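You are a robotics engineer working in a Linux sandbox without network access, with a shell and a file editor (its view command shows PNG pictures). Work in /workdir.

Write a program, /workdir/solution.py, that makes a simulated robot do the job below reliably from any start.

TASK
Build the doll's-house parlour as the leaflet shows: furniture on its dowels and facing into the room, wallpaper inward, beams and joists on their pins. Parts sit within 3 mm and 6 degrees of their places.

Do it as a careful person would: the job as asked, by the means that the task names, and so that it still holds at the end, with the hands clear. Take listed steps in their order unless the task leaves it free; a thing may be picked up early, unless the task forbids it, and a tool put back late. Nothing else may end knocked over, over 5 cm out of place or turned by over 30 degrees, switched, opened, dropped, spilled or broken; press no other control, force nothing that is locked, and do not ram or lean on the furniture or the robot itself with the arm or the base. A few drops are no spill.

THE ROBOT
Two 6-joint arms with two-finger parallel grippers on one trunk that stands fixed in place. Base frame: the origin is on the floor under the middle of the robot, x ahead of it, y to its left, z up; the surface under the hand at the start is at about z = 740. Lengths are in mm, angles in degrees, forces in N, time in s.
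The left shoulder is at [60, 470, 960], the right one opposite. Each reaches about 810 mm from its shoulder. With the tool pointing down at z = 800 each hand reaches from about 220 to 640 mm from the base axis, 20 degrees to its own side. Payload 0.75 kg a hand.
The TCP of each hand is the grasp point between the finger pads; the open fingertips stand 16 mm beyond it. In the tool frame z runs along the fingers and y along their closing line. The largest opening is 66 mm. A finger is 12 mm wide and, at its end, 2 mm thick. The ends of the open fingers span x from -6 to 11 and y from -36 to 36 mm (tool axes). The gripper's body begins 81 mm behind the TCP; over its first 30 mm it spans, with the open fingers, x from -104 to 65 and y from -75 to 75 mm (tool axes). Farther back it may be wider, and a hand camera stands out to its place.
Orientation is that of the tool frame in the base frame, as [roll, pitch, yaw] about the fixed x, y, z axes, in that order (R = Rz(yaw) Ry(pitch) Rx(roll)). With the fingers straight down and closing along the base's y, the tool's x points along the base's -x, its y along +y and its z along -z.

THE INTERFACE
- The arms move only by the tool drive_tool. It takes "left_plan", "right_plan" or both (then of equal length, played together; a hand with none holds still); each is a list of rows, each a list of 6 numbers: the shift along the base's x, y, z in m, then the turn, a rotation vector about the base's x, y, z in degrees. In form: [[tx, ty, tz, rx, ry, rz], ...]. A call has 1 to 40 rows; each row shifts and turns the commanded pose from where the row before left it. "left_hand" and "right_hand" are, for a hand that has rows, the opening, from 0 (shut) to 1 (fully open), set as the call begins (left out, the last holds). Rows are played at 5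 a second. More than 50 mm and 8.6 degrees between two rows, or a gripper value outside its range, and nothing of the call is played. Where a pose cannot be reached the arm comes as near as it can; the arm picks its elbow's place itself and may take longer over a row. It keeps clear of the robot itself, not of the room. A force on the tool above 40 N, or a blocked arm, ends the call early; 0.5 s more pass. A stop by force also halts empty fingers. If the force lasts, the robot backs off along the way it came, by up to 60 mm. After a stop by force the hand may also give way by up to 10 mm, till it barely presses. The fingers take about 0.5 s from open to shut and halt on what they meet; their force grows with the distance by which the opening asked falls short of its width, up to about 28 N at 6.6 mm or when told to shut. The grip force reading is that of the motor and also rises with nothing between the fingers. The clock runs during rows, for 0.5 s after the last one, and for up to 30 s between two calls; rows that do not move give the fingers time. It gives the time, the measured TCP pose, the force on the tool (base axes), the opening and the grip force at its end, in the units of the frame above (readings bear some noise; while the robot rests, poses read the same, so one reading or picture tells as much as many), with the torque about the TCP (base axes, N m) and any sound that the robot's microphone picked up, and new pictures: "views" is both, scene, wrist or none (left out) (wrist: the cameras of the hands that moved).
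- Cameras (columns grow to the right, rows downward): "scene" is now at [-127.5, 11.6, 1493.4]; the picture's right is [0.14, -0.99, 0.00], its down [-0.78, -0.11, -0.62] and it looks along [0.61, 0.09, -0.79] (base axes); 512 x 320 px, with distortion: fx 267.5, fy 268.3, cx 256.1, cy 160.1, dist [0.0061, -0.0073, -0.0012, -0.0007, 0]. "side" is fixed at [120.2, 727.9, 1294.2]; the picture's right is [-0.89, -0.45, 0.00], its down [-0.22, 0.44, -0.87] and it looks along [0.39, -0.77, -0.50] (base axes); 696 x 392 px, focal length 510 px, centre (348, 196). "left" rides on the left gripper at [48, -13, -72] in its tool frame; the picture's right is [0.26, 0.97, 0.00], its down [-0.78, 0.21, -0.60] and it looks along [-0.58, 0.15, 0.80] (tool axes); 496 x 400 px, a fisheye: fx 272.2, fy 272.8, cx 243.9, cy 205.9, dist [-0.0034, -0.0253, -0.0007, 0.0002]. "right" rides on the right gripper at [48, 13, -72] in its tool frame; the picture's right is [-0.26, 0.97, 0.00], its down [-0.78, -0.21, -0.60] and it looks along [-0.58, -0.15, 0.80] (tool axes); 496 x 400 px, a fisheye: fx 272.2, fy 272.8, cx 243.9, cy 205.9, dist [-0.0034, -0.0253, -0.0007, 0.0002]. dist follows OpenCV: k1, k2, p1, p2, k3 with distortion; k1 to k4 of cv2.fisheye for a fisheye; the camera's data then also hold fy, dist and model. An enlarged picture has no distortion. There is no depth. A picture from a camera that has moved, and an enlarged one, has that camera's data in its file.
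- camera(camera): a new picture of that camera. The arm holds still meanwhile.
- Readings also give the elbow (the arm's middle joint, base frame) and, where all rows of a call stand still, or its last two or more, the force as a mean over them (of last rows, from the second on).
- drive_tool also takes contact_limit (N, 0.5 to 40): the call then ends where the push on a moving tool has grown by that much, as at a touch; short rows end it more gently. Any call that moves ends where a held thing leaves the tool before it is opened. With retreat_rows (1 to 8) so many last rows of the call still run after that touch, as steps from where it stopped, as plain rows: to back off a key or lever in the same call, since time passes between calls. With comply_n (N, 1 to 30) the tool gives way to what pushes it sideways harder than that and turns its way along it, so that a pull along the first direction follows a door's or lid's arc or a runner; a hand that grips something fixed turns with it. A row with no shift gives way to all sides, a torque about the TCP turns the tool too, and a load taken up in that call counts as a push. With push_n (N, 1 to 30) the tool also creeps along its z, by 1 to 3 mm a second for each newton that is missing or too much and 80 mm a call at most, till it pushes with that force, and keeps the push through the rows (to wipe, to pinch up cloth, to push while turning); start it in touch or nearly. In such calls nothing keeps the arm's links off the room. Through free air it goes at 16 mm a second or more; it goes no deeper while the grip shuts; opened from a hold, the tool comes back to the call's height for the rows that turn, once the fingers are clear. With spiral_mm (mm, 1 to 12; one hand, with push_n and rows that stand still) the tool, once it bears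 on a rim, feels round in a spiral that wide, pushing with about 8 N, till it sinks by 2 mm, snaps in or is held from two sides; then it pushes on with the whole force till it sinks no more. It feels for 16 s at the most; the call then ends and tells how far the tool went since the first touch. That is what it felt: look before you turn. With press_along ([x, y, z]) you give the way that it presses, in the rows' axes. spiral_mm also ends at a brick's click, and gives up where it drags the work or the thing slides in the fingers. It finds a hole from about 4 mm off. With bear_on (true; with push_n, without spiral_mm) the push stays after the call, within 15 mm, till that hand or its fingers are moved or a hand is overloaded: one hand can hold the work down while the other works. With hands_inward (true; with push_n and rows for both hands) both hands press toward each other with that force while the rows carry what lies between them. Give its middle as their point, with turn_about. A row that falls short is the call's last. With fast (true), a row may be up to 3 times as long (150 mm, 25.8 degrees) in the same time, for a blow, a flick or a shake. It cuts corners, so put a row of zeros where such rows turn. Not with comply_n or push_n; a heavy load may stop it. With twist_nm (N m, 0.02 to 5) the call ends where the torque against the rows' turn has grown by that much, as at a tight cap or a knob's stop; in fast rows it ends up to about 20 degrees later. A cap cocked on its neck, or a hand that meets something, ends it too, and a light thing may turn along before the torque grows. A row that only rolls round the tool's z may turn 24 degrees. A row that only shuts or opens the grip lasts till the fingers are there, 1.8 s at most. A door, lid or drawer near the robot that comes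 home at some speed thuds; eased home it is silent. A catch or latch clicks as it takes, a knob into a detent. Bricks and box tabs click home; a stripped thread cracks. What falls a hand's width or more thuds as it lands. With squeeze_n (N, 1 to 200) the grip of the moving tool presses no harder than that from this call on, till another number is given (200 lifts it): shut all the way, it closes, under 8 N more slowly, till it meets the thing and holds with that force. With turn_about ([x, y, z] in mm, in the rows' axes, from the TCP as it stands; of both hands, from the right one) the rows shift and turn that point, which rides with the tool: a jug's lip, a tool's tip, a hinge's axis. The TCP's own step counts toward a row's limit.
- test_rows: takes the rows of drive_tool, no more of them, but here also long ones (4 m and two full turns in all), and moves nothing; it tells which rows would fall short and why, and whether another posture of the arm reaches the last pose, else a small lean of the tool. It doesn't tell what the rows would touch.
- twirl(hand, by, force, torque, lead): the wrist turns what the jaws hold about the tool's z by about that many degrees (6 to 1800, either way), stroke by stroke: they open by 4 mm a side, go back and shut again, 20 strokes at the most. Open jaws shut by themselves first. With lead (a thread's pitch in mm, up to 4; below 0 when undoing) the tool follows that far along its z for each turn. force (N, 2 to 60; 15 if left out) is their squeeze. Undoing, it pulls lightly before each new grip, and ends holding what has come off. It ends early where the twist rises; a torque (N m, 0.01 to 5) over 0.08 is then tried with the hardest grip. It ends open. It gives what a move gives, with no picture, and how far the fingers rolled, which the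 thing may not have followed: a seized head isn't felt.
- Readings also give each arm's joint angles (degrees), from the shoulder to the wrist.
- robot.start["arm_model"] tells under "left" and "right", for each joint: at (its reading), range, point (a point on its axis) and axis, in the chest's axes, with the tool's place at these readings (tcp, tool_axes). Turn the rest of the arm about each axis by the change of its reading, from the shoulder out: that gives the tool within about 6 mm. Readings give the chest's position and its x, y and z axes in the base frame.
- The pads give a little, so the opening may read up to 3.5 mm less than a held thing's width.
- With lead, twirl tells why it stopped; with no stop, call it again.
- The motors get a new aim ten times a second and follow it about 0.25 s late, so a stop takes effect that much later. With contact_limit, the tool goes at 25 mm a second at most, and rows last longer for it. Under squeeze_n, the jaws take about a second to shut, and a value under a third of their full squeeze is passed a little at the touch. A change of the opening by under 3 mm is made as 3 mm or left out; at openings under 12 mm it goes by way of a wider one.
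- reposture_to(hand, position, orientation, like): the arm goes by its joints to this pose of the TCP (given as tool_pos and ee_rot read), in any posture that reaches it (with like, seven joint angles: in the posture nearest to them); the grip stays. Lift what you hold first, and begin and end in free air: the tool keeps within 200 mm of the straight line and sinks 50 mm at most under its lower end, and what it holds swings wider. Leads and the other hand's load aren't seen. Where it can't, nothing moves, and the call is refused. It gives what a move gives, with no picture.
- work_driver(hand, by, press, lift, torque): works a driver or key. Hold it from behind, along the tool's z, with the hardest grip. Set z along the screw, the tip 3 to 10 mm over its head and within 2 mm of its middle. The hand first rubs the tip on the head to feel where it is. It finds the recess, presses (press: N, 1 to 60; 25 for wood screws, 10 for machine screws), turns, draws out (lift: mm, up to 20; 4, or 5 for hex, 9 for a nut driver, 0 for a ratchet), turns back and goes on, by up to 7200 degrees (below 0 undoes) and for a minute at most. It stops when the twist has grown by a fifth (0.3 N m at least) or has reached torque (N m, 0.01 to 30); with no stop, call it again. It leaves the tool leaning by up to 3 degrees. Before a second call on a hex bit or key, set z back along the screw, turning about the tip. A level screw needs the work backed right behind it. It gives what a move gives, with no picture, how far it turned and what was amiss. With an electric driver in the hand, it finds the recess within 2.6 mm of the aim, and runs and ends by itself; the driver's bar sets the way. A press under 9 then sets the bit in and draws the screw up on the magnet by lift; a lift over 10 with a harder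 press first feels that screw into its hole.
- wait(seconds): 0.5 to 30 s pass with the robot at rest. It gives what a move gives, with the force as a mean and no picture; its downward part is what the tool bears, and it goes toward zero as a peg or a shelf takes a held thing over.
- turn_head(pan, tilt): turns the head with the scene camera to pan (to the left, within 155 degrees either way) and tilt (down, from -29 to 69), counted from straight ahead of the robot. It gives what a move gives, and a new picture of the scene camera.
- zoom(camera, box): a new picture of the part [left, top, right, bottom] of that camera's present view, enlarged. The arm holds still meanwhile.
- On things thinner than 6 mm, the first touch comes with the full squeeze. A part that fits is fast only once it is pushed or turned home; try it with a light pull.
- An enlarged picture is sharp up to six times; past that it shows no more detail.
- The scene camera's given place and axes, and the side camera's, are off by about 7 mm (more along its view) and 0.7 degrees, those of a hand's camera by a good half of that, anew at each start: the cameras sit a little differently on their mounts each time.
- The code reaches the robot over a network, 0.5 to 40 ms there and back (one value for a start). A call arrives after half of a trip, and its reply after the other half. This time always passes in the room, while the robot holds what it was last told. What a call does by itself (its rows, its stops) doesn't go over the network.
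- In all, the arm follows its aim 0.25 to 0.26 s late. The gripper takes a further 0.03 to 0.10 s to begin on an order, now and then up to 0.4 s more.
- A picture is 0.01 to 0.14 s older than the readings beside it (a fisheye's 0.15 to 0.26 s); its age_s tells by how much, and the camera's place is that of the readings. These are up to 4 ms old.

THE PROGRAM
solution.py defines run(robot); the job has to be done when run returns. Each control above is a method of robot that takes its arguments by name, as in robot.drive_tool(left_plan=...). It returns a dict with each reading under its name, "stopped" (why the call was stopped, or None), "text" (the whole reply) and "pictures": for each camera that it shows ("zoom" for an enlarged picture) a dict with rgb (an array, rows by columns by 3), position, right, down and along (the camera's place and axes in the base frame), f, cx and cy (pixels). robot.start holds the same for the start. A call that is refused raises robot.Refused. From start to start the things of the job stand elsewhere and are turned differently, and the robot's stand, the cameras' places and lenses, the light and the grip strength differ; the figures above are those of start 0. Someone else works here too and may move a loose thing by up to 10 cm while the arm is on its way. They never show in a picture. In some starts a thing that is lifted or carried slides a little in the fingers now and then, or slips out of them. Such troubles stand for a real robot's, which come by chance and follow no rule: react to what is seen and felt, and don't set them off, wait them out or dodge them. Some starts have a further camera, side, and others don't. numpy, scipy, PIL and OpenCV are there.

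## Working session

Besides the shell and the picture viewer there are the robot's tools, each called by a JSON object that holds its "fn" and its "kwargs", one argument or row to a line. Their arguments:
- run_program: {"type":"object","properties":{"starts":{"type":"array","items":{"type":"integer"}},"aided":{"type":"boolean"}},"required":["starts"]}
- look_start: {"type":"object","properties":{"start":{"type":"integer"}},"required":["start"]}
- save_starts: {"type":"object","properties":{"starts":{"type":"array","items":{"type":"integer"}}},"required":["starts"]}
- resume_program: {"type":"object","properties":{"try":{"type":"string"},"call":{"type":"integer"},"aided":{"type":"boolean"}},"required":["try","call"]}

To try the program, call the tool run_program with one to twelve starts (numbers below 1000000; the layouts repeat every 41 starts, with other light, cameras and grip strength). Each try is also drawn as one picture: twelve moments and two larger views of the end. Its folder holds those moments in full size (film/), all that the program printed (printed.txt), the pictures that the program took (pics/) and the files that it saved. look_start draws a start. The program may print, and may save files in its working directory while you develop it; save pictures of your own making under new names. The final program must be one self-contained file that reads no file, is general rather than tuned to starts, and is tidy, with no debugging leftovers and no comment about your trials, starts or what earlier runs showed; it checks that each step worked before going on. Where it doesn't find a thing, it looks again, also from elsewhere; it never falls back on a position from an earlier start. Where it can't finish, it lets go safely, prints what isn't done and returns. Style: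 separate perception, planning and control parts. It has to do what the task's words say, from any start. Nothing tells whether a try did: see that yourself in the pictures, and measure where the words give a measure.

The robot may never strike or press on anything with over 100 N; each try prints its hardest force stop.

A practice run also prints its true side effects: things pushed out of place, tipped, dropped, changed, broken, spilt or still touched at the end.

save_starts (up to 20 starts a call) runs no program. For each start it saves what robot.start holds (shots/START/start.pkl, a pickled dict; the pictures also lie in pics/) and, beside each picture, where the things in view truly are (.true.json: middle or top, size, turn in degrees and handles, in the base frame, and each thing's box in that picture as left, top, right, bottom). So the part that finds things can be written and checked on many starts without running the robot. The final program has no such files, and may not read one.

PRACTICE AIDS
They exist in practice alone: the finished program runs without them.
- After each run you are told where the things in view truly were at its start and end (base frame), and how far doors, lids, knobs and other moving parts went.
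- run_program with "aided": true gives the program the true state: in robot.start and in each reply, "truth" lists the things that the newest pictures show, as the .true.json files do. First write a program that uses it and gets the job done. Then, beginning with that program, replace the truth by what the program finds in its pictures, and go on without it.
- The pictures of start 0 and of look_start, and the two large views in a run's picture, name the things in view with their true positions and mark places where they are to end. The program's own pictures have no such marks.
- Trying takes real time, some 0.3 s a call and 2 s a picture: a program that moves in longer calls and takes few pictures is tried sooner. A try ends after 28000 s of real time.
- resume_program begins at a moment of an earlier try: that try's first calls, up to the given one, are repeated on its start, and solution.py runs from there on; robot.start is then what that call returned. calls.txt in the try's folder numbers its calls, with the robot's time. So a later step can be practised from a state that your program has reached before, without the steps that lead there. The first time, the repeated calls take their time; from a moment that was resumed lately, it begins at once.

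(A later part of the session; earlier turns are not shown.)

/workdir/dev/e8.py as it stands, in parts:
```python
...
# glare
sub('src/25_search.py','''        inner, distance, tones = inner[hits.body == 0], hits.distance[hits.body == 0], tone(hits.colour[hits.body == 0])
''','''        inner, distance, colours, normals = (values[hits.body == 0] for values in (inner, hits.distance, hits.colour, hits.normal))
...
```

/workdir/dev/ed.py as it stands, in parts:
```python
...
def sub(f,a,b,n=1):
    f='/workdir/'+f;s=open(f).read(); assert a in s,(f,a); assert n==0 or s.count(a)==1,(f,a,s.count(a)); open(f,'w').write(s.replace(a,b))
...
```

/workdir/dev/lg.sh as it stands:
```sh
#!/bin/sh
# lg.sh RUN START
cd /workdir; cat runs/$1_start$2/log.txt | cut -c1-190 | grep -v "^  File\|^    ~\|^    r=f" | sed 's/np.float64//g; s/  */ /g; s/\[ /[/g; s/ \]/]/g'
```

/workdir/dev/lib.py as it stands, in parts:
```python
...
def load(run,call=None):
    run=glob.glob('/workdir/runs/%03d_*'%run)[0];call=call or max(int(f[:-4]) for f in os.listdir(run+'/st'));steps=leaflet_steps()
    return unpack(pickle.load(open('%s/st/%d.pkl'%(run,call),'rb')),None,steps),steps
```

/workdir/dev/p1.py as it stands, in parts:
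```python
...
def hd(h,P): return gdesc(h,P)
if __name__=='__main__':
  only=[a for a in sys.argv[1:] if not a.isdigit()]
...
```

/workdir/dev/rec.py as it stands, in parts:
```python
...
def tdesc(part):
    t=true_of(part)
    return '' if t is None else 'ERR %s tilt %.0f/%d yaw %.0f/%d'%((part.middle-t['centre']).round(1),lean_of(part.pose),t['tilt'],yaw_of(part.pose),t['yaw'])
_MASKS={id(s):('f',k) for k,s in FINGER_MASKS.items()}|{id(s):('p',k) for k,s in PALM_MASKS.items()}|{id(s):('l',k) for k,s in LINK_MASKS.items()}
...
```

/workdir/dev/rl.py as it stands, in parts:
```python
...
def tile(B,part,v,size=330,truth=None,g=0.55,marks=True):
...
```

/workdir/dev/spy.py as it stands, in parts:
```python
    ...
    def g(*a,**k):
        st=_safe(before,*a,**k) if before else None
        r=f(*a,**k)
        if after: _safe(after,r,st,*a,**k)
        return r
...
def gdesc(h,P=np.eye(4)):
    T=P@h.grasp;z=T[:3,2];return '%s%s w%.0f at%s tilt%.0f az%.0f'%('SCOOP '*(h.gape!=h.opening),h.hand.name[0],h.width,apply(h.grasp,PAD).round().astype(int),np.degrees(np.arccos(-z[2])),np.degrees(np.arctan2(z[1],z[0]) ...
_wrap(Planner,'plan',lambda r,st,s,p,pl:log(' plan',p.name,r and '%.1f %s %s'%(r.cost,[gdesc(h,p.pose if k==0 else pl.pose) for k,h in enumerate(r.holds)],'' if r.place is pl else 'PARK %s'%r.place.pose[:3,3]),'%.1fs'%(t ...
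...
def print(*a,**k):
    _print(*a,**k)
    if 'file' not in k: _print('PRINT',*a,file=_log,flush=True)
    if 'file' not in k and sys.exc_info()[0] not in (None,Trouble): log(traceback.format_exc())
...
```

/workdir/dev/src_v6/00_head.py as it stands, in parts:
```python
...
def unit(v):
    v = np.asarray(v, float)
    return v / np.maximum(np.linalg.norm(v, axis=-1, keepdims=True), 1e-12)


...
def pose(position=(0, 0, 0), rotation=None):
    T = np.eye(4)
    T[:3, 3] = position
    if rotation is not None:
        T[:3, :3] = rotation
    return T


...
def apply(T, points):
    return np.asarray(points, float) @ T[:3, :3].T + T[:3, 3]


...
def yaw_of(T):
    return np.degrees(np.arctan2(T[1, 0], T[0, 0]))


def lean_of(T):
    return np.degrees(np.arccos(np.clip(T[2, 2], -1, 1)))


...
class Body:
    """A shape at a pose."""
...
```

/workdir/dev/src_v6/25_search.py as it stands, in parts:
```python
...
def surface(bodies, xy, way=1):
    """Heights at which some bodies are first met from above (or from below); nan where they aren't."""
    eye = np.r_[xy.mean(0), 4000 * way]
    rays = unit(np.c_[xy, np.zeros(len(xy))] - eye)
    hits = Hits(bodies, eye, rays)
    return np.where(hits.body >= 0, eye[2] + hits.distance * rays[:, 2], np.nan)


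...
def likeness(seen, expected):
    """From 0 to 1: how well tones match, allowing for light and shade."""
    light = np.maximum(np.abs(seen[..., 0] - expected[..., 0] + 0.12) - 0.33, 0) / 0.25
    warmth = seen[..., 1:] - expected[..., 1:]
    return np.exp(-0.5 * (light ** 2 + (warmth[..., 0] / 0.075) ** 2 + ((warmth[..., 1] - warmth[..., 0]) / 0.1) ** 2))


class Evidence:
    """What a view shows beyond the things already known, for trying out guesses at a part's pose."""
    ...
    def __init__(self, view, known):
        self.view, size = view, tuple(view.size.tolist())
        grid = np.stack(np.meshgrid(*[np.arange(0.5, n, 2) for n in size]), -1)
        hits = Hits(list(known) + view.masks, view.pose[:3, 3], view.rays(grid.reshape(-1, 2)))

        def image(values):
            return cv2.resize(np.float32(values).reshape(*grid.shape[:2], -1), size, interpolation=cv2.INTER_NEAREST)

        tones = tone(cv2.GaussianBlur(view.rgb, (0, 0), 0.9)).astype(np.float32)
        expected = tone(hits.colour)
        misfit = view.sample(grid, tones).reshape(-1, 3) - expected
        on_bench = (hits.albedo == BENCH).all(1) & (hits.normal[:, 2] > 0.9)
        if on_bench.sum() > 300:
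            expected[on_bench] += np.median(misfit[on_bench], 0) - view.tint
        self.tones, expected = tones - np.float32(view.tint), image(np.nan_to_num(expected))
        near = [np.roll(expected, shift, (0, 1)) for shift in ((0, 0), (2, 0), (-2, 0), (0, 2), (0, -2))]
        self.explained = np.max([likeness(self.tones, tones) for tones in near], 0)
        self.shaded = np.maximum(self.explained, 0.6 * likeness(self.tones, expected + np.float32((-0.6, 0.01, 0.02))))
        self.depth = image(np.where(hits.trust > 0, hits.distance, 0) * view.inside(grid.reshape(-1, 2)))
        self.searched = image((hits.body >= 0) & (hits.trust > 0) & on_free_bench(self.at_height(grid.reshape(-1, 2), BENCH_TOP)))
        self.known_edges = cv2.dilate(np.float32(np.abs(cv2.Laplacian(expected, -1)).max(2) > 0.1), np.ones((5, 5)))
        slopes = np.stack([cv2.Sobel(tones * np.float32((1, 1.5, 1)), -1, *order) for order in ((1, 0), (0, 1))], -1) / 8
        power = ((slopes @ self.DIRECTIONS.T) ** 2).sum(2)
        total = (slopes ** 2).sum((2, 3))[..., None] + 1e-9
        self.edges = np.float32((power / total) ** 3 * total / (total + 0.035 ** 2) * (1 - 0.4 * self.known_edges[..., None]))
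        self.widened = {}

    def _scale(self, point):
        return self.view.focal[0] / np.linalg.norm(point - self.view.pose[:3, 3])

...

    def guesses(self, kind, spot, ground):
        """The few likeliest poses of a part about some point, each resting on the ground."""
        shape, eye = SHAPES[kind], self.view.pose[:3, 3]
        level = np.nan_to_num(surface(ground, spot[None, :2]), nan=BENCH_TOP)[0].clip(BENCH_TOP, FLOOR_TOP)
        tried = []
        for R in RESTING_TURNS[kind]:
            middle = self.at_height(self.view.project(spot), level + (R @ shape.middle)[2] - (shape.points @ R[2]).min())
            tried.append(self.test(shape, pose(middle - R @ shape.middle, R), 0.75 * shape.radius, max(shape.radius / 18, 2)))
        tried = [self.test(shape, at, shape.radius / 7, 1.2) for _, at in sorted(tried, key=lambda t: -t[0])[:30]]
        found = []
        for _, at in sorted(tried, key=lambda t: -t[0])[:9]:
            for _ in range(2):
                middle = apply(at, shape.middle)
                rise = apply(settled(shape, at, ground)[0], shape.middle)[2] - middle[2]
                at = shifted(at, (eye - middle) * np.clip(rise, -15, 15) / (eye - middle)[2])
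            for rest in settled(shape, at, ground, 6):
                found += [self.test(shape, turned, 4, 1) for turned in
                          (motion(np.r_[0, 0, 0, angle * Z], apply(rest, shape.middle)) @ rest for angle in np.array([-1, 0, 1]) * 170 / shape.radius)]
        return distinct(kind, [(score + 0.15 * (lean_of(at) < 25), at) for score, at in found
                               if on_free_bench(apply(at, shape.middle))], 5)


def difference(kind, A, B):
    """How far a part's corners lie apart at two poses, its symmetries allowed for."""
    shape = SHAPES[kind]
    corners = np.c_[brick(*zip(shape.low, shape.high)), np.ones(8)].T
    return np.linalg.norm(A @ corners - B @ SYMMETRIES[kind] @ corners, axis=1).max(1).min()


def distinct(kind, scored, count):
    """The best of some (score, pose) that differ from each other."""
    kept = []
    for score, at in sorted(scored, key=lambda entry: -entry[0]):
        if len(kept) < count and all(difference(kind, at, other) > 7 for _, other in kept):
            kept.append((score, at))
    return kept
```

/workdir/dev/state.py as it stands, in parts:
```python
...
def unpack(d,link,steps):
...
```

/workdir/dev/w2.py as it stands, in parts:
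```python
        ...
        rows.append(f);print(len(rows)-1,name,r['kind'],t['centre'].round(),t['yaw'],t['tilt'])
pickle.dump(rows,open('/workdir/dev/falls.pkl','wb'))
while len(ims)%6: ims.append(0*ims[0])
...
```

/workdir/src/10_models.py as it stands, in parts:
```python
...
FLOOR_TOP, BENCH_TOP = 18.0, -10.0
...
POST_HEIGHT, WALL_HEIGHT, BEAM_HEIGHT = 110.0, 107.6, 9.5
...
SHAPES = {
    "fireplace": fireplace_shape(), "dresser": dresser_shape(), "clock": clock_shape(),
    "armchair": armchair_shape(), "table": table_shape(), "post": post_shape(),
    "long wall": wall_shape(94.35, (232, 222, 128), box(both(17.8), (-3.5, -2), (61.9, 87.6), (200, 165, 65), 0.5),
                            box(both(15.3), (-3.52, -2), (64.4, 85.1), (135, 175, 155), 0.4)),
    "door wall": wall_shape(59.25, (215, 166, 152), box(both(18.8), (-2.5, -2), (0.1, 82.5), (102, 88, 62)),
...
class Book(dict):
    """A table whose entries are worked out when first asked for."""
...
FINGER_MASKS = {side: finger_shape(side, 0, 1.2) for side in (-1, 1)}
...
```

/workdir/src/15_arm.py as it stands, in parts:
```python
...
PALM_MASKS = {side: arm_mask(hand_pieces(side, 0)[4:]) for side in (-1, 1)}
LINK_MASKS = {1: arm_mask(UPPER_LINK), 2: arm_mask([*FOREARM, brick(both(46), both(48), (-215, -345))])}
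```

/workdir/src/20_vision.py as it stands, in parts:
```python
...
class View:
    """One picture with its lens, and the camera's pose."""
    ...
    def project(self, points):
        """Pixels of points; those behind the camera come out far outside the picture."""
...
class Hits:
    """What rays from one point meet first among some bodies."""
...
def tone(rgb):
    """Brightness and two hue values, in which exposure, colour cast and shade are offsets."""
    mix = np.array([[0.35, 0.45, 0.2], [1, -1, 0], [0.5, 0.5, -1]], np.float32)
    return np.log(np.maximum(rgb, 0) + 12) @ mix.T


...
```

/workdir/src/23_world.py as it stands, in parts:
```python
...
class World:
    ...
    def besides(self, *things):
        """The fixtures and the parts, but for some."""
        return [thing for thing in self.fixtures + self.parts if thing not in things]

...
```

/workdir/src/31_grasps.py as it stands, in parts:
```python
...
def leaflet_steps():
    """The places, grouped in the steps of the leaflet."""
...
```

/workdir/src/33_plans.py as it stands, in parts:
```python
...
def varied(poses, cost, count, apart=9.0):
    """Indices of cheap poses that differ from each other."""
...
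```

```bash
cd /workdir; sed -i "s/'SCOOP '\*(h.gape!=h.opening)/'SCOOP '*int(h.gape!=h.opening)/" dev/spy.py; cat > dev/l2.sh <<'E'
#!/bin/sh
cd /workdir; dev/lg.sh $1 $2 | awk -v k=$3 '/^DROP/{n++} n==k' | grep -v "route\|look\|KIT\|rec[0-9]\|SPYERR\|^ ~\|^TypeE\|^$\|FALL#" | sed 's/ d \[[^]]*\] (/ (/' | cut -c1-165
E
chmod +x dev/l2.sh; dev/l2.sh 044 164 2 | head -60
```

```text
DROP long wall row 5 of 13 from [105. 177. 203.] lean 4
 TEXT ['heard: thud']
 open l 16 -> 16.0 grip 0.2 F [-0. 0. -1.]
 open l 0 -> 0.0 grip 25.7 F [-1. 0. -0.]
REVIEW c308
 open l 10.0 -> 10.1 grip 0.1 F [-4. 1. -1.]
 fit#82 long wall free ('sh 0.15 b-60', [9]) at [93. 267.3 -0.] lean 0.0 yaw -90.0 ERR [-78.1 138.8 54.8] tilt 0/96 yaw -90/-92
 fit#83 long wall free ('sh 0.90 b416', [172]) at [105.7 128.9 11.2] lean 95.0 yaw -92.1 ERR [-11. -1.5 8.3] tilt 95/96 yaw -92/-92
 SEARCH long wall (array([159.3, 127. , 7.3]), 'lean 95 yaw -92') c321
PART long wall c321 cpu 274 wall 1721
 travel l err [-1.79 0.04 -0.32 -0.11 -0.12 -0.33] q [9. 51. 73. 59. 48. -24.] t 716 c324
 fit#84 long wall free ('sh 0.64 b418', [125, 154]) at [109.3 133.1 10.9] lean 97.0 yaw -92.4 ERR [-7.6 2.3 6.1] tilt 97/96 yaw -92/-92
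 glide l by [11.3 -10.1 -16.] err [-0.9 2.5 0.9 0. 0. -0.] F [-3. 1. -0.] op 57.8
 fit#85 long wall free ('sh 0.68 b229', [159]) at [112.1 134.9 11.4] lean 98.2 yaw -92.8 ERR [-4.9 3.7 5.5] tilt 98/96 yaw -93/-92
 glide l by [8.1 -10.8 -10.2] err [-0.6 0.9 1. -0.1 -0.1 0.2] F [-1. -0. -1.] op 57.8
 fit#86 long wall free ('sh 0.45 b-0', [96]) at [112.1 134.9 11.4] lean 98.2 yaw -92.8 ERR [-4.9 3.7 5.5] tilt 98/96 yaw -93/-92
 open l 0 -> 0.0 grip 25.7 F [-1. 1. 0.]
 open l 0 -> 0.0 grip 25.8 F [-2. 0. -1.]
 open l 58.0 -> 58.1 grip 0.1 F [-1. 0. -0.]
 glide l by [-7.2 24.3 22.7] err [-0.1 -1.3 2. 0. -0.4 -0.2] F [1. -0. -0.] op 58.1
PRINT long the fingers missed the long wall
REVIEW c331
PART long wall c336 cpu 278 wall 1755
 travel l err [-0.08 0.43 1.13 -0.02 0.01 -0.22] q [8. 52. 70. 57. 52. -20.] t 738 c339
 fit#87 long wall free ('sh 0.53 b239', [98, 127]) at [114.2 136.6 8.7] lean 96.8 yaw -94.1 ERR [-4.9 20.1 5.1] tilt 97/96 yaw -94/-92
 glide l by [7.4 -13. -18.8] err [-0.3 1.5 2.4 -0.1 -0.2 0.] F [-3. 1. 0.] op 58.1
 fit#88 long wall free ('sh 0.43 b26', [103]) at [115.3 136.2 9.5] lean 97.8 yaw -93.1 ERR [-3.8 20.6 4.9] tilt 98/96 yaw -93/-92
 glide l by [3.3 -11.5 -10.6] err [-1.1 0.5 0.9 -0. -0. 0.4] F [-1. 0. 0.] op 58.1
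 fit#89 long wall free ('sh 0.47 b36', [104]) at [115.7 136.6 9.3] lean 97.8 yaw -93.0 ERR [-3.4 21.1 4.8] tilt 98/96 yaw -93/-92
 open l 0 -> 0.0 grip 25.2 F [-1. -0. 1.]
 open l 0 -> 0.0 grip 25.5 F [-1. 0. 0.]
 open l 58.0 -> 58.1 grip 0.0 F [-2. 0. -1.]
 glide l by [-7.3 24.6 22.3] err [0.8 -0.9 0.8 0. -0.3 -0.2] F [4. -1. -0.] op 58.1
PRINT long the fingers missed the long wall
REVIEW c346
PART long wall c351 cpu 281 wall 1785
 plan long wall None 5.1s
PRINT long no way to bring a long wall to its place
REVIEW c351
PART window wall c355 cpu 283 wall 1795
 travel l err [-0.83 -2.13 1.94 -0.06 -0.21 -0.29] q [17. 30. 85. 19. 63. 96.] t 764 c358
 fit#90 window wall free ('sh 0.79 b575', [107, 165]) at [24.6 272.1 -0.] lean 4.5 yaw -90.0 ERR [0.1 0. -0.4] tilt 5/5 yaw -90/-90
 glide l by [4.1 -5.2 -20.8] err [1.3 1.3 -0. 0.2 0.2 -0.] F [-2. 0. -0.] op 18.1
 fit#91 window wall free ('sh 0.83 b378', [135]) at [24.3 271.9 -0.2] lean 4.6 yaw -90.2 ERR [-0.1 -0.7 -0.6] tilt 5/5 yaw -90/-90
 glide l by [-2.6 -7. -13.6] err [1.1 -0. -0.7 -0.1 -0.1 0.1] F [2. -0. 1.] op 18.1
 fit#92 window wall free ('sh 0.82 b332', [133]) at [24.3 271.7 -0.4] lean 4.5 yaw -90.2 ERR [-0.2 -0.8 -0.7] tilt 5/5 yaw -90/-90
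 open l 0 -> 2.9 grip 32.2 F [-0. -0. 0.]
 open l 0 -> 2.9 grip 32.8 F [0. -0. -0.]
 closed left 4.0 2.9 c363
 glide l by [0.3 1.3 31.8] err [-0.2 1.4 -1.5 0.3 -0. -0.4] F [-1. -1. -2.] op 2.9
 fit#93 window wall held ('sh 0.87 b661', [78, 156]) at [25.5 274.9 30.3] lean 4.4 yaw -90.3 ERR [-0.2 -0.6 -0.] tilt 4/5 yaw -90/-91
 fit window wall [0. 100. 18.] c365
```

```bash
cd /workdir; for s in 164 166 167 170 171 172 173 175 177 181 188 191; do dev/lg.sh 044 $s | awk -v s=$s '/fit#.*wall free/{f=$0} /glide.*op 5[78]/{g=1} /open . 0 ->/{o=$5; if(g&&!(p)){p=1}else if(g&&p){sub(/.*fit#[0-9]* /,"",f); sub(/ d \[[^]]*\]/,"",f); print s, "->",o, f; g=0;p=0; w=3}} /fit#.*held/{if(w>0){x=$0; sub(/.*held d/,"   held d",x); print x; w=0}} /PART|REVIEW/{g=0;p=0;w=0}' | cut -c1-170; done
```

```text
164 -> 0.0 long wall free ('sh 0.45 b-0', [96]) at [112.1 134.9 11.4] lean 98.2 yaw -92.8 ERR [-4.9 3.7 5.5] tilt 98/96 yaw -93/-92
164 -> 0.0 long wall free ('sh 0.47 b36', [104]) at [115.7 136.6 9.3] lean 97.8 yaw -93.0 ERR [-3.4 21.1 4.8] tilt 98/96 yaw -93/-92
164 -> 5.9 window wall free ('sh 0.76 b274', [183]) at [4. 226.6 19.8] lean 90.2 yaw -45.8 ERR [-0.2 0.1 -0.4] tilt 90/90 yaw -46/-46
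   held d [-6.3 4.2 3.4 -1.2 1.4 -4.] ('sh 0.89 b841', [87, 216]) at [-1. 229.9 60.4] lean 92.2 yaw -51.2 ERR [-0.6 0.5 -0.6] tilt 92/92 yaw -51/-51
164 -> 4.4 door wall free ('sh 0.76 b313', [152]) at [-126. 220.6 17.4] lean 89.6 yaw -48.2 ERR [0.3 -0.2 -0.2] tilt 90/90 yaw -48/-49
   held d [0.5 0.2 1.2 0.3 1. 0.4] ('sh 0.71 b178', [101]) at [-117.5 229.5 70.4] lean 118.9 yaw -47.5 ERR [4.9 2.2 -2.6] tilt 119/119 yaw -48/-45
164 -> 4.6 door wall free ('sh 0.87 b461', [171]) at [13.8 197.6 14.5] lean 90.1 yaw -83.3 ERR [-0.7 -0.4 0.3] tilt 90/90 yaw -83/-84
   held d [0.1 2.5 2. 0.5 0.3 -0.8] ('sh 0.74 b492', [94, 194]) at [14.1 195.2 52.4] lean 90.1 yaw -84.3 ERR [-0.5 0.1 -0.7] tilt 90/90 yaw -84/-85
170 -> 4.4 window wall free ('sh 0.81 b386', [192]) at [70.2 202.9 18.5] lean 90.2 yaw 84.7 ERR [-0.3 -0.1 -0.7] tilt 90/90 yaw 85/85
   held d [-0.1 0.1 0.8 -0.5 -0.1 -0.2] ('sh 0.87 b845', [159, 189]) at [66.1 197.7 50.] lean 89.7 yaw 84.3 ERR [-0.5 -0.2 0.2] tilt 90/90 yaw 84/84
170 -> 3.9 window wall free ('sh 0.83 b242', [122]) at [29.6 79.4 26.9] lean 88.9 yaw -39.6 ERR [0.5 -0.1 -0.1] tilt 89/89 yaw -40/-40
   held d [-3.2 5.5 1.5 0.9 0.3 2.] ('sh 0.67 b325', [60, 158]) at [29.8 80.9 64.6] lean 90.2 yaw -38.0 ERR [-1.2 -0.4 1.4] tilt 90/90 yaw -38/-38
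171 -> 4.0 window wall free ('sh 0.83 b356', [177]) at [188.7 290.6 -8.1] lean 71.7 yaw -93.9 ERR [-0.3 0.2 0.8] tilt 72/72 yaw -94/-93
   held d [4.4 0.6 -1.2 0. -0.4 1.2] ('sh 0.82 b621', [117, 161]) at [189.7 287.4 23.4] lean 72.1 yaw -99.9 ERR [1.5 0.3 -1.1] tilt 72/72 yaw -100/-100
171 -> 6.8 door wall free ('sh 0.75 b257', [157]) at [-26.4 221.7 23.6] lean 88.5 yaw -63.9 ERR [0.7 0.6 -0.9] tilt 88/89 yaw -64/-64
   held d [-1.3 -1. 1. -1.3 -0.8 -2.5] ('sh 0.73 b328', [119, 86]) at [-14.3 228.3 99.5] lean 123.3 yaw -66.0 ERR [1.9 0.8 -2.] tilt 123/123 yaw -66/-66
172 -> 11.2 window wall free ('sh 0.71 b290', [155]) at [78.1 226.2 21.2] lean 91.9 yaw -100.1 ERR [0.2 0.2 -0.6] tilt 92/92 yaw -100/-100
   held d [-1.1 2.4 -2.4 0.7 2.1 1.5] ('sh 0.80 b391', [108, 58]) at [76.6 224.6 66.3] lean 89.4 yaw -97.5 ERR [0.4 0.2 -1.1] tilt 89/89 yaw -97/-97
172 -> 0.0 window wall free ('sh 0.80 b431', [194]) at [-168.4 -39.8 6.6] lean 99.5 yaw 63.5 ERR [0.5 0.6 0.7] tilt 99/100 yaw 63/64
173 -> 15.3 window wall free ('sh 0.90 b94', [41]) at [80.2 241.2 20.1] lean 93.2 yaw 91.5 ERR [3. -2.9 -1.8] tilt 93/90 yaw 91/89
   held d [2.5 10.6 -3.7 4.8 2.1 5.] ('sh 0.75 b160', [109]) at [77.9 242.8 22.7] lean 49.6 yaw 97.3 ERR [13.5 -10.6 -8.4] tilt 50/51 yaw 97/95
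173 -> 7.2 window wall free ('sh 0.82 b432', [205]) at [82.1 254.3 15.9] lean 87.5 yaw 105.5 ERR [0.7 -0.2 -0.7] tilt 88/87 yaw 106/106
   held d [-3.9 7.1 1.3 2.8 0.6 2.9] ('sh 0.84 b150', [68]) at [74. 252.6 31.8] lean 52.8 yaw 108.2 ERR [1.7 0.6 -1.7] tilt 53/52 yaw 108/109
181 -> 8.2 door wall free ('sh 0.11 b-217', [23]) at [-105.6 218.2 -9.9] lean 57.6 yaw -98.1 ERR [17.9 2.2 -22.1] tilt 58/46 yaw -98/-106
   held d [-4.5 15.5 3.6 3.7 2.5 -5.7] ('sh 0.72 b514', [123, 185]) at [-111.9 229.6 37.8] lean 60.9 yaw -92.6 ERR [-0.2 0.6 -0.] tilt 61/61 yaw -93/-93
188 -> 0.0 long wall free ('sh 0.25 b-66', [52]) at [120.4 246.9 16.7] lean 96.5 yaw -120.0 ERR [-10.2 4.1 12.3] tilt 96/93 yaw -120/-122
188 -> 0.0 long wall free ('sh 0.27 b-86', [67]) at [121.5 245.9 14.5] lean 95.6 yaw -119.4 ERR [-8.7 3.6 11.] tilt 96/93 yaw -119/-122
188 -> 0.0 long wall free ('sh 0.29 b-83', [70]) at [122.6 245.9 13.] lean 95.3 yaw -120.2 ERR [-8. 2.9 9.8] tilt 95/93 yaw -120/-122
188 -> 4.4 door wall free ('sh 0.75 b288', [151]) at [-117.9 44.3 17.3] lean 85.4 yaw -125.2 ERR [0.8 -0.7 0.6] tilt 85/86 yaw -125/-125
   held d [-1.9 1.5 1.4 -1.1 0.8 -3.] ('sh 0.73 b527', [119, 161]) at [-114. 40.1 81.6] lean 113.9 yaw -128.2 ERR [-0.1 0.1 1.7] tilt 114/114 yaw -128/-128
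191 -> 4.5 door wall free ('sh 0.85 b317', [154]) at [-59.8 319.3 2.] lean 78.1 yaw -94.4 ERR [0.7 0.3 0.1] tilt 78/78 yaw -94/-94
   held d [1.8 3.7 0.6 0.3 -0.5 2.] ('sh 0.78 b495', [121, 173]) at [-56.5 321.4 38.] lean 78.5 yaw -96.8 ERR [-0.2 0.3 -0.3] tilt 79/79 yaw -97/-97
```

```bash
cd /workdir/dev; python3 - <<'E'
from ed import *
sub('src/25_search.py','        self.widened = {}\n','        self.widened, self.gains = {}, {}\n')
sub('src/25_search.py','''    def guesses(self, kind, spot, ground):''','''    def cover(self, kind, poses, near):
        """For many poses of a wall near some point: the share of it that shows where nothing known does, less what doesn't show."""
        view, (spots, palette, colours) = self.view, FACES[kind]
        if kind not in self.gains:
            tones = cv2.GaussianBlur(self.tones, (0, 0), np.clip(1.5 * self._scale(near), 0.5, 3))
            alike = [np.max([likeness(tones, tone(colour * shade)) for shade in (1, 0.6, 0.33)], 0) for colour in palette]
            self.gains[kind] = np.float32(alike - np.maximum(self.shaded, 0.35))
        points = spots @ poses[:, :3, :3].transpose(0, 2, 1) + poses[:, None, :3, 3]
        sight = view.pose[:3, 3] - points
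        distance = np.linalg.norm(sight, axis=2)
        facing = (sight @ poses[:, :3, 1, None])[..., 0] / distance
        columns, rows = np.clip(np.rint(view.project(points)), 0, view.size - 1).astype(int).transpose(2, 0, 1)
        size = np.abs(facing) * np.minimum(np.linalg.norm(view.pose[:3, 3] - near) / distance, 1.3) ** 2
        gain = self.gains[kind][np.where(facing > 0, *colours), rows, columns]
        return (gain * size * (self.depth[rows, columns] > distance - 6)).mean(1)

    def guesses(self, kind, spot, ground):''')
sub('src/25_search.py','''def difference(kind, A, B):''','''def wall_faces(kind):
    """Spots spread over a wall, its colours, and which of them each spot has on the back and on the front."""
    body = Body(kind, SHAPES[kind])
    spots = np.array([(x, 0, z) for x in body.shape.high[0] * np.linspace(-0.92, 0.92, 12) for z in np.linspace(5, WALL_HEIGHT - 5, 10)])
    seen = [Hits([body], eye, unit(spots - eye)).albedo for eye in (body.middle + 4000 * Y, body.middle - 4000 * Y)]
    palette, colours = np.unique(np.vstack(seen), axis=0, return_inverse=True)
    return spots, palette, colours.reshape(2, -1)


FACES = Book(wall_faces)


def wall_guesses(kind, evidences, near, ground):
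    """The few likeliest (score, pose) of a wall near a point. It may lean on anything, so all turns are tried and bred."""
    random, spots, middle = np.random.default_rng(0), FACES[kind][0] * (1.06, 1, 1), SHAPES[kind].middle
    steps, upward = np.arange(-240, 241, 4), evidences[0].view.pose[:3, 3] - near
    heights = np.nan_to_num(surface(ground, near[:2] + np.array(list(itertools.product(steps, steps)))), nan=BENCH_TOP)
    heights = np.float32(heights).reshape(len(steps), -1)
    lowest, highest = (sift(heights, np.ones((5, 5))) for sift in (cv2.erode, cv2.dilate))

    def rest_and_score(turns, places):
        points = (spots - middle) @ turns.transpose(0, 2, 1) + places[:, None]
        cell = tuple(np.clip(np.rint((points - near)[..., :2] / 4) + 60, 0, 120).astype(int).transpose(2, 0, 1))
        rise = np.maximum((lowest[cell] - points[..., 2]).max(1), 0) + np.minimum((highest[cell] + 8 - points[..., 2]).max(1), 0)
        poses = np.tile(np.eye(4), (len(turns), 1, 1))
        poses[:, :3, :3], poses[:, :3, 3] = turns, places + np.outer(rise, upward / max(upward[2], 50)) - turns @ middle
        return poses, sum(evidence.cover(kind, poses, near) for evidence in evidences)

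    poses, scores = rest_and_score(Rotation.random(5000, random_state=0).as_matrix(), near + random.normal(size=(5000, 3)) * (25, 25, 0))
    for count, step in zip(np.geomspace(300, 16, 20).astype(int), np.geomspace(12, 1.2, 20)):
        poses = poses[varied(poses @ pose(middle), -scores, count, 6)]
        changes = random.normal(size=(len(poses), 14, 6)) * step * (np.arange(14) > 0)[:, None]
        turns = Rotation.from_rotvec(changes[..., 3:].reshape(-1, 3), degrees=True).as_matrix() @ np.repeat(poses[:, :3, :3], 14, 0)
        poses, scores = rest_and_score(turns, ((poses @ np.r_[middle, 1])[:, None, :3] + changes[..., :3]).reshape(-1, 3))
        best = scores.reshape(-1, 14).argmax(1) + np.arange(0, len(scores), 14)
        poses, scores = poses[best], scores[best]
    return distinct(kind, zip(scores, poses), 5)


def difference(kind, A, B):''')
E
cat > w3.py <<'E'
from lib import *
import pickle
from multiprocessing import Pool
rows=pickle.load(open('falls.pkl','rb'))
def mkview(d):
    v=View.__new__(View);v.__dict__.update(d);v.rgb=np.float32(v.rgb)
    T={'f':FINGER_MASKS,'p':PALM_MASKS,'l':LINK_MASKS};v.masks=[Body('m',T[a][b],P) for (a,b),P in d['masks']];return v
def get(f):
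    r=pickle.load(open(f,'rb'));steps=leaflet_steps();B=unpack(r['state'],None,steps)
    return r,B,steps,[mkview(v) for v in r['views']],r['close'] and mkview(r['close'])
def err(kind,at,t): return '%s tilt %.0f/%d yaw %.0f/%d'%((apply(at,SHAPES[kind].middle)-t['centre']).round(),lean_of(at),t['tilt'],yaw_of(at),t['yaw'])
def one(k):
    r,B,steps,views,close=get(rows[k]);kind,t=r['kind'],r['truth']
    if t['centre'][2]<-100: return ''
    t0=time.time();ground=B.world.besides();ev=[Evidence(v,ground) for v in views]
    spots=sorted([(*s,e) for e in ev for s in e.spots(SHAPES[kind],2)],key=lambda s:-s[0]);out='%d %s spots %s t%.1f\n'%(k,kind,[('%.2f'%s[0],int(np.linalg.norm((s[1]-t['centre'])[:2]))) for s in spots[:4]],time.time()-t0)
    t0=time.time();g=wall_guesses(kind,[Evidence(close,ground)],spots[0][1],ground)
    for s,at in g[:2]: out+='    %.3f %s\n'%(s,err(kind,at,t))
    return out+'    t%.1f'%(time.time()-t0)
if __name__=='__main__':
    with Pool(2) as P:
        for o in P.imap(one,[int(a) for a in sys.argv[1:]] or range(len(rows))): print(o.replace('\n    t',' t'))
E
OMP_NUM_THREADS=1 python3 w3.py
```

```text
0 long wall spots [('0.68', 99), ('0.66', 65), ('0.64', 78), ('0.60', 78)] t0.4
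    0.276 [-15.  -4.  16.] tilt 96/96 yaw -87/-92
    0.271 [-5. -4.  6.] tilt 96/96 yaw -90/-92 t0.9
1 window wall spots [('0.77', 49), ('0.73', 46), ('0.56', 56), ('0.54', 58)] t0.4
    0.253 [-14.  -7.  21.] tilt 92/90 yaw -44/-46
    0.246 [ 6.  3. -4.] tilt 89/90 yaw -47/-46 t0.9
2 window wall spots [('0.60', 92), ('0.56', 90), ('0.51', 214), ('0.47', 217)] t0.3
    -0.000 [-17.   1.  43.] tilt 113/5 yaw -171/1
    -0.000 [169.  10. -33.] tilt 46/5 yaw -45/1 t0.8
3 door wall spots [('0.78', 46), ('0.78', 47), ('0.72', 44), ('0.71', 38)] t0.3
    0.072 [-0. -3.  7.] tilt 86/90 yaw -46/-49
    0.003 [-223.    6.   41.] tilt 147/90 yaw 110/-49 t0.8
4 door wall spots [('0.90', 44), ('0.88', 45), ('0.87', 46), ('0.87', 39)] t0.3
    0.370 [-17.  -7.  23.] tilt 90/90 yaw -85/-84
    0.363 [-3. -2.  5.] tilt 91/90 yaw -86/-84 t0.9
5 long wall spots [('0.87', 34), ('0.87', 66), ('0.80', 69), ('0.78', 39)] t0.4
    0.462 [-7. -3. 14.] tilt 62/54 yaw -82/-77
    0.446 [-22.  -4.  30.] tilt 32/54 yaw -90/-77 t0.8
6 door wall spots [('0.92', 41), ('0.92', 40), ('0.91', 40), ('0.90', 40)] t0.3
    0.298 [-46.  -7.  69.] tilt 86/92 yaw -81/-79
    0.297 [-53. -12.  72.] tilt 168/92 yaw -76/-79 t0.8
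7 long wall spots [('0.85', 39), ('0.84', 35), ('0.80', 81), ('0.79', 81)] t0.3
    0.090 [-68. -45. 108.] tilt 79/88 yaw -136/-83
    0.020 [-93.  14. 128.] tilt 90/88 yaw 20/-83 t0.9

9 long wall spots [('0.95', 82), ('0.95', 98), ('0.93', 79), ('0.92', 112)] t0.4
    0.269 [-10.  -6.  14.] tilt 11/11 yaw -68/-77
    0.169 [13.  0. -9.] tilt 71/11 yaw -76/-77 t0.9
10 long wall spots [('0.86', 52), ('0.86', 63), ('0.81', 69), ('0.81', 64)] t0.3
    0.226 [ 7.  1. -5.] tilt 86/90 yaw -87/-85
    0.219 [-13.  -6.  18.] tilt 91/90 yaw -80/-85 t0.9
11 window wall spots [('0.85', 58), ('0.84', 43), ('0.81', 60), ('0.80', 48)] t0.3
    0.432 [-23.   6.  35.] tilt 160/90 yaw 89/76
    0.431 [ 4. -0. -5.] tilt 92/90 yaw 78/76 t0.9
12 door wall spots [('0.69', 333), ('0.63', 334), ('0.61', 44), ('0.59', 46)] t0.3
    0.003 [ -93. -315.    0.] tilt 80/89 yaw 42/-64
    0.001 [-240. -235.   -3.] tilt 106/89 yaw 99/-64 t0.9

14 long wall spots [('0.68', 70), ('0.64', 70), ('0.43', 431), ('0.42', 315)] t0.3
    0.055 [-10. -17.  50.] tilt 128/12 yaw 167/-91
    0.036 [36. -5.  3.] tilt 112/12 yaw 18/-91 t0.8
15 long wall spots [('0.62', 85), ('0.60', 82), ('0.42', 353), ('0.38', 392)] t0.4
    0.226 [-18.  -7.  19.] tilt 94/95 yaw -90/-93
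    0.213 [-34. -12.  34.] tilt 91/95 yaw -69/-93 t0.9
16 window wall spots [('0.86', 20), ('0.79', 47), ('0.67', 33), ('0.46', 73)] t0.3
    0.275 [1. 1. 3.] tilt 85/88 yaw 85/89
    0.224 [-42.  -3.  48.] tilt 2/88 yaw 82/89 t0.8
17 door wall spots [('0.86', 47), ('0.84', 47), ('0.81', 51), ('0.72', 57)] t0.3
    0.030 [-57. -21.  35.] tilt 62/54 yaw -163/-153
    0.000 [-249.   -3.   33.] tilt 55/54 yaw 25/-153 t0.9
18 long wall spots [('0.51', 89), ('0.49', 89), ('0.45', 278), ('0.40', 397)] t0.3
    0.003 [-96.  -1.  31.] tilt 76/44 yaw -155/-90
    -0.000 [  37. -200.   15.] tilt 103/44 yaw -130/-90 t0.8
19 long wall spots [('0.86', 73), ('0.85', 83), ('0.83', 58), ('0.82', 62)] t0.3
    0.503 [-11.   1.  15.] tilt 38/41 yaw -102/-104
    0.491 [ 1. -1. -3.] tilt 55/41 yaw -106/-104 t0.9
20 window wall spots [('0.83', 355), ('0.82', 353), ('0.82', 278), ('0.79', 273)] t0.3
    0.005 [-284. -155.   27.] tilt 41/77 yaw -65/-163
    0.005 [-227. -299.   58.] tilt 41/77 yaw 93/-163 t0.8
21 long wall spots [('0.88', 131), ('0.83', 58), ('0.81', 62), ('0.79', 61)] t0.3
    0.343 [-8. -2. 14.] tilt 52/58 yaw -130/-129
    0.329 [-36.  -3.  49.] tilt 42/58 yaw -139/-129 t0.8
22 long wall spots [('0.69', 84), ('0.68', 88), ('0.43', 442), ('0.42', 444)] t0.3
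    0.238 [-5.  2. 10.] tilt 93/93 yaw -122/-122
    0.152 [-97. -15.  96.] tilt 64/93 yaw -39/-122 t0.8
23 window wall spots [('0.59', 42), ('0.57', 42), ('0.41', 357), ('0.35', 301)] t0.3
    0.150 [-12.  -2.  16.] tilt 100/98 yaw -140/-139
    0.022 [-31. -63.  72.] tilt 140/98 yaw 166/-139 t0.9
24 door wall spots [('0.78', 58), ('0.77', 34), ('0.66', 70), ('0.46', 370)] t0.3
    0.115 [-6. -2.  9.] tilt 80/86 yaw -127/-125
    -0.000 [-24. -37.  59.] tilt 45/86 yaw 56/-125 t0.9
25 long wall spots [('0.77', 74), ('0.66', 65), ('0.43', 359), ('0.41', 608)] t0.3
    0.359 [1. 0. 2.] tilt 87/90 yaw 178/179
    0.353 [-23.  -0.  25.] tilt 101/90 yaw 179/179 t0.9
```

```bash
cd /workdir; ls; wc -l src/*.py; cat build.sh; ls dev | head -100
```

```text
build.sh
dev
pics
runs
shots
solution.py
src
start0
v
   188 src/00_head.py
   178 src/10_models.py
   105 src/15_arm.py
   345 src/20_vision.py
    82 src/22_reckon.py
   111 src/23_world.py
    34 src/24_kit.py
   243 src/25_search.py
   130 src/26_eyes.py
   132 src/27_finder.py
   150 src/30_paths.py
   180 src/31_grasps.py
   354 src/33_plans.py
   144 src/40_hand.py
   102 src/42_moves.py
   280 src/44_job.py
    71 src/45_slide.py
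   207 src/46_build.py
  3036 total
#!/bin/sh
# build.sh [dev files]: concatenate the sources (and dev add-ons) into solution.py
cd /workdir; cat src/*.py "$@" > solution.py
P.json
a1.py
a2.py
a3.py
a4.py
a5.py
a6.py
b1.py
b2.py
b3.py
b4.py
b5.py
b6.py
b7.py
b8.npy
b8.py
ba.pkl
ba.py
base.py
bench.py
bench_a.pkl
bench_base.pkl
body.pkl
bv.py
c1.py
c2.py
chk.py
d1.py
dlog.py
dq.py
e1.py
e2.py
e3.py
e4.py
e5.py
e6.py
e7.py
e8.py
ed.py
el.py
f1.py
f2.py
f3.py
f4.py
falls.pkl
g1.py
g2.py
gt.pkl
gt.py
hyp_k0.pkl
hyp_k12.pkl
hyp_k4.pkl
l2.sh
lf.py
lf2.py
lg.sh
lib.py
m1.py
m2.pkl
m2.py
m3.py
m4.py
m5.py
m6.pkl
m6.py
m7.py
m8.py
mont.py
n1.py
n2.py
overlays
p1.py
plot.py
pm.py
r1.py
rec.py
recidx.pkl
res.sh
resume.txt
rl.py
s0.py
s1.py
s2.py
s3.py
s4.py
s5.py
s6.py
s7.py
s8.py
spy.py
src_v1
src_v2
src_v3
src_v4
src_v5
src_v6
state.py
surveys
sv.py
t.py
```

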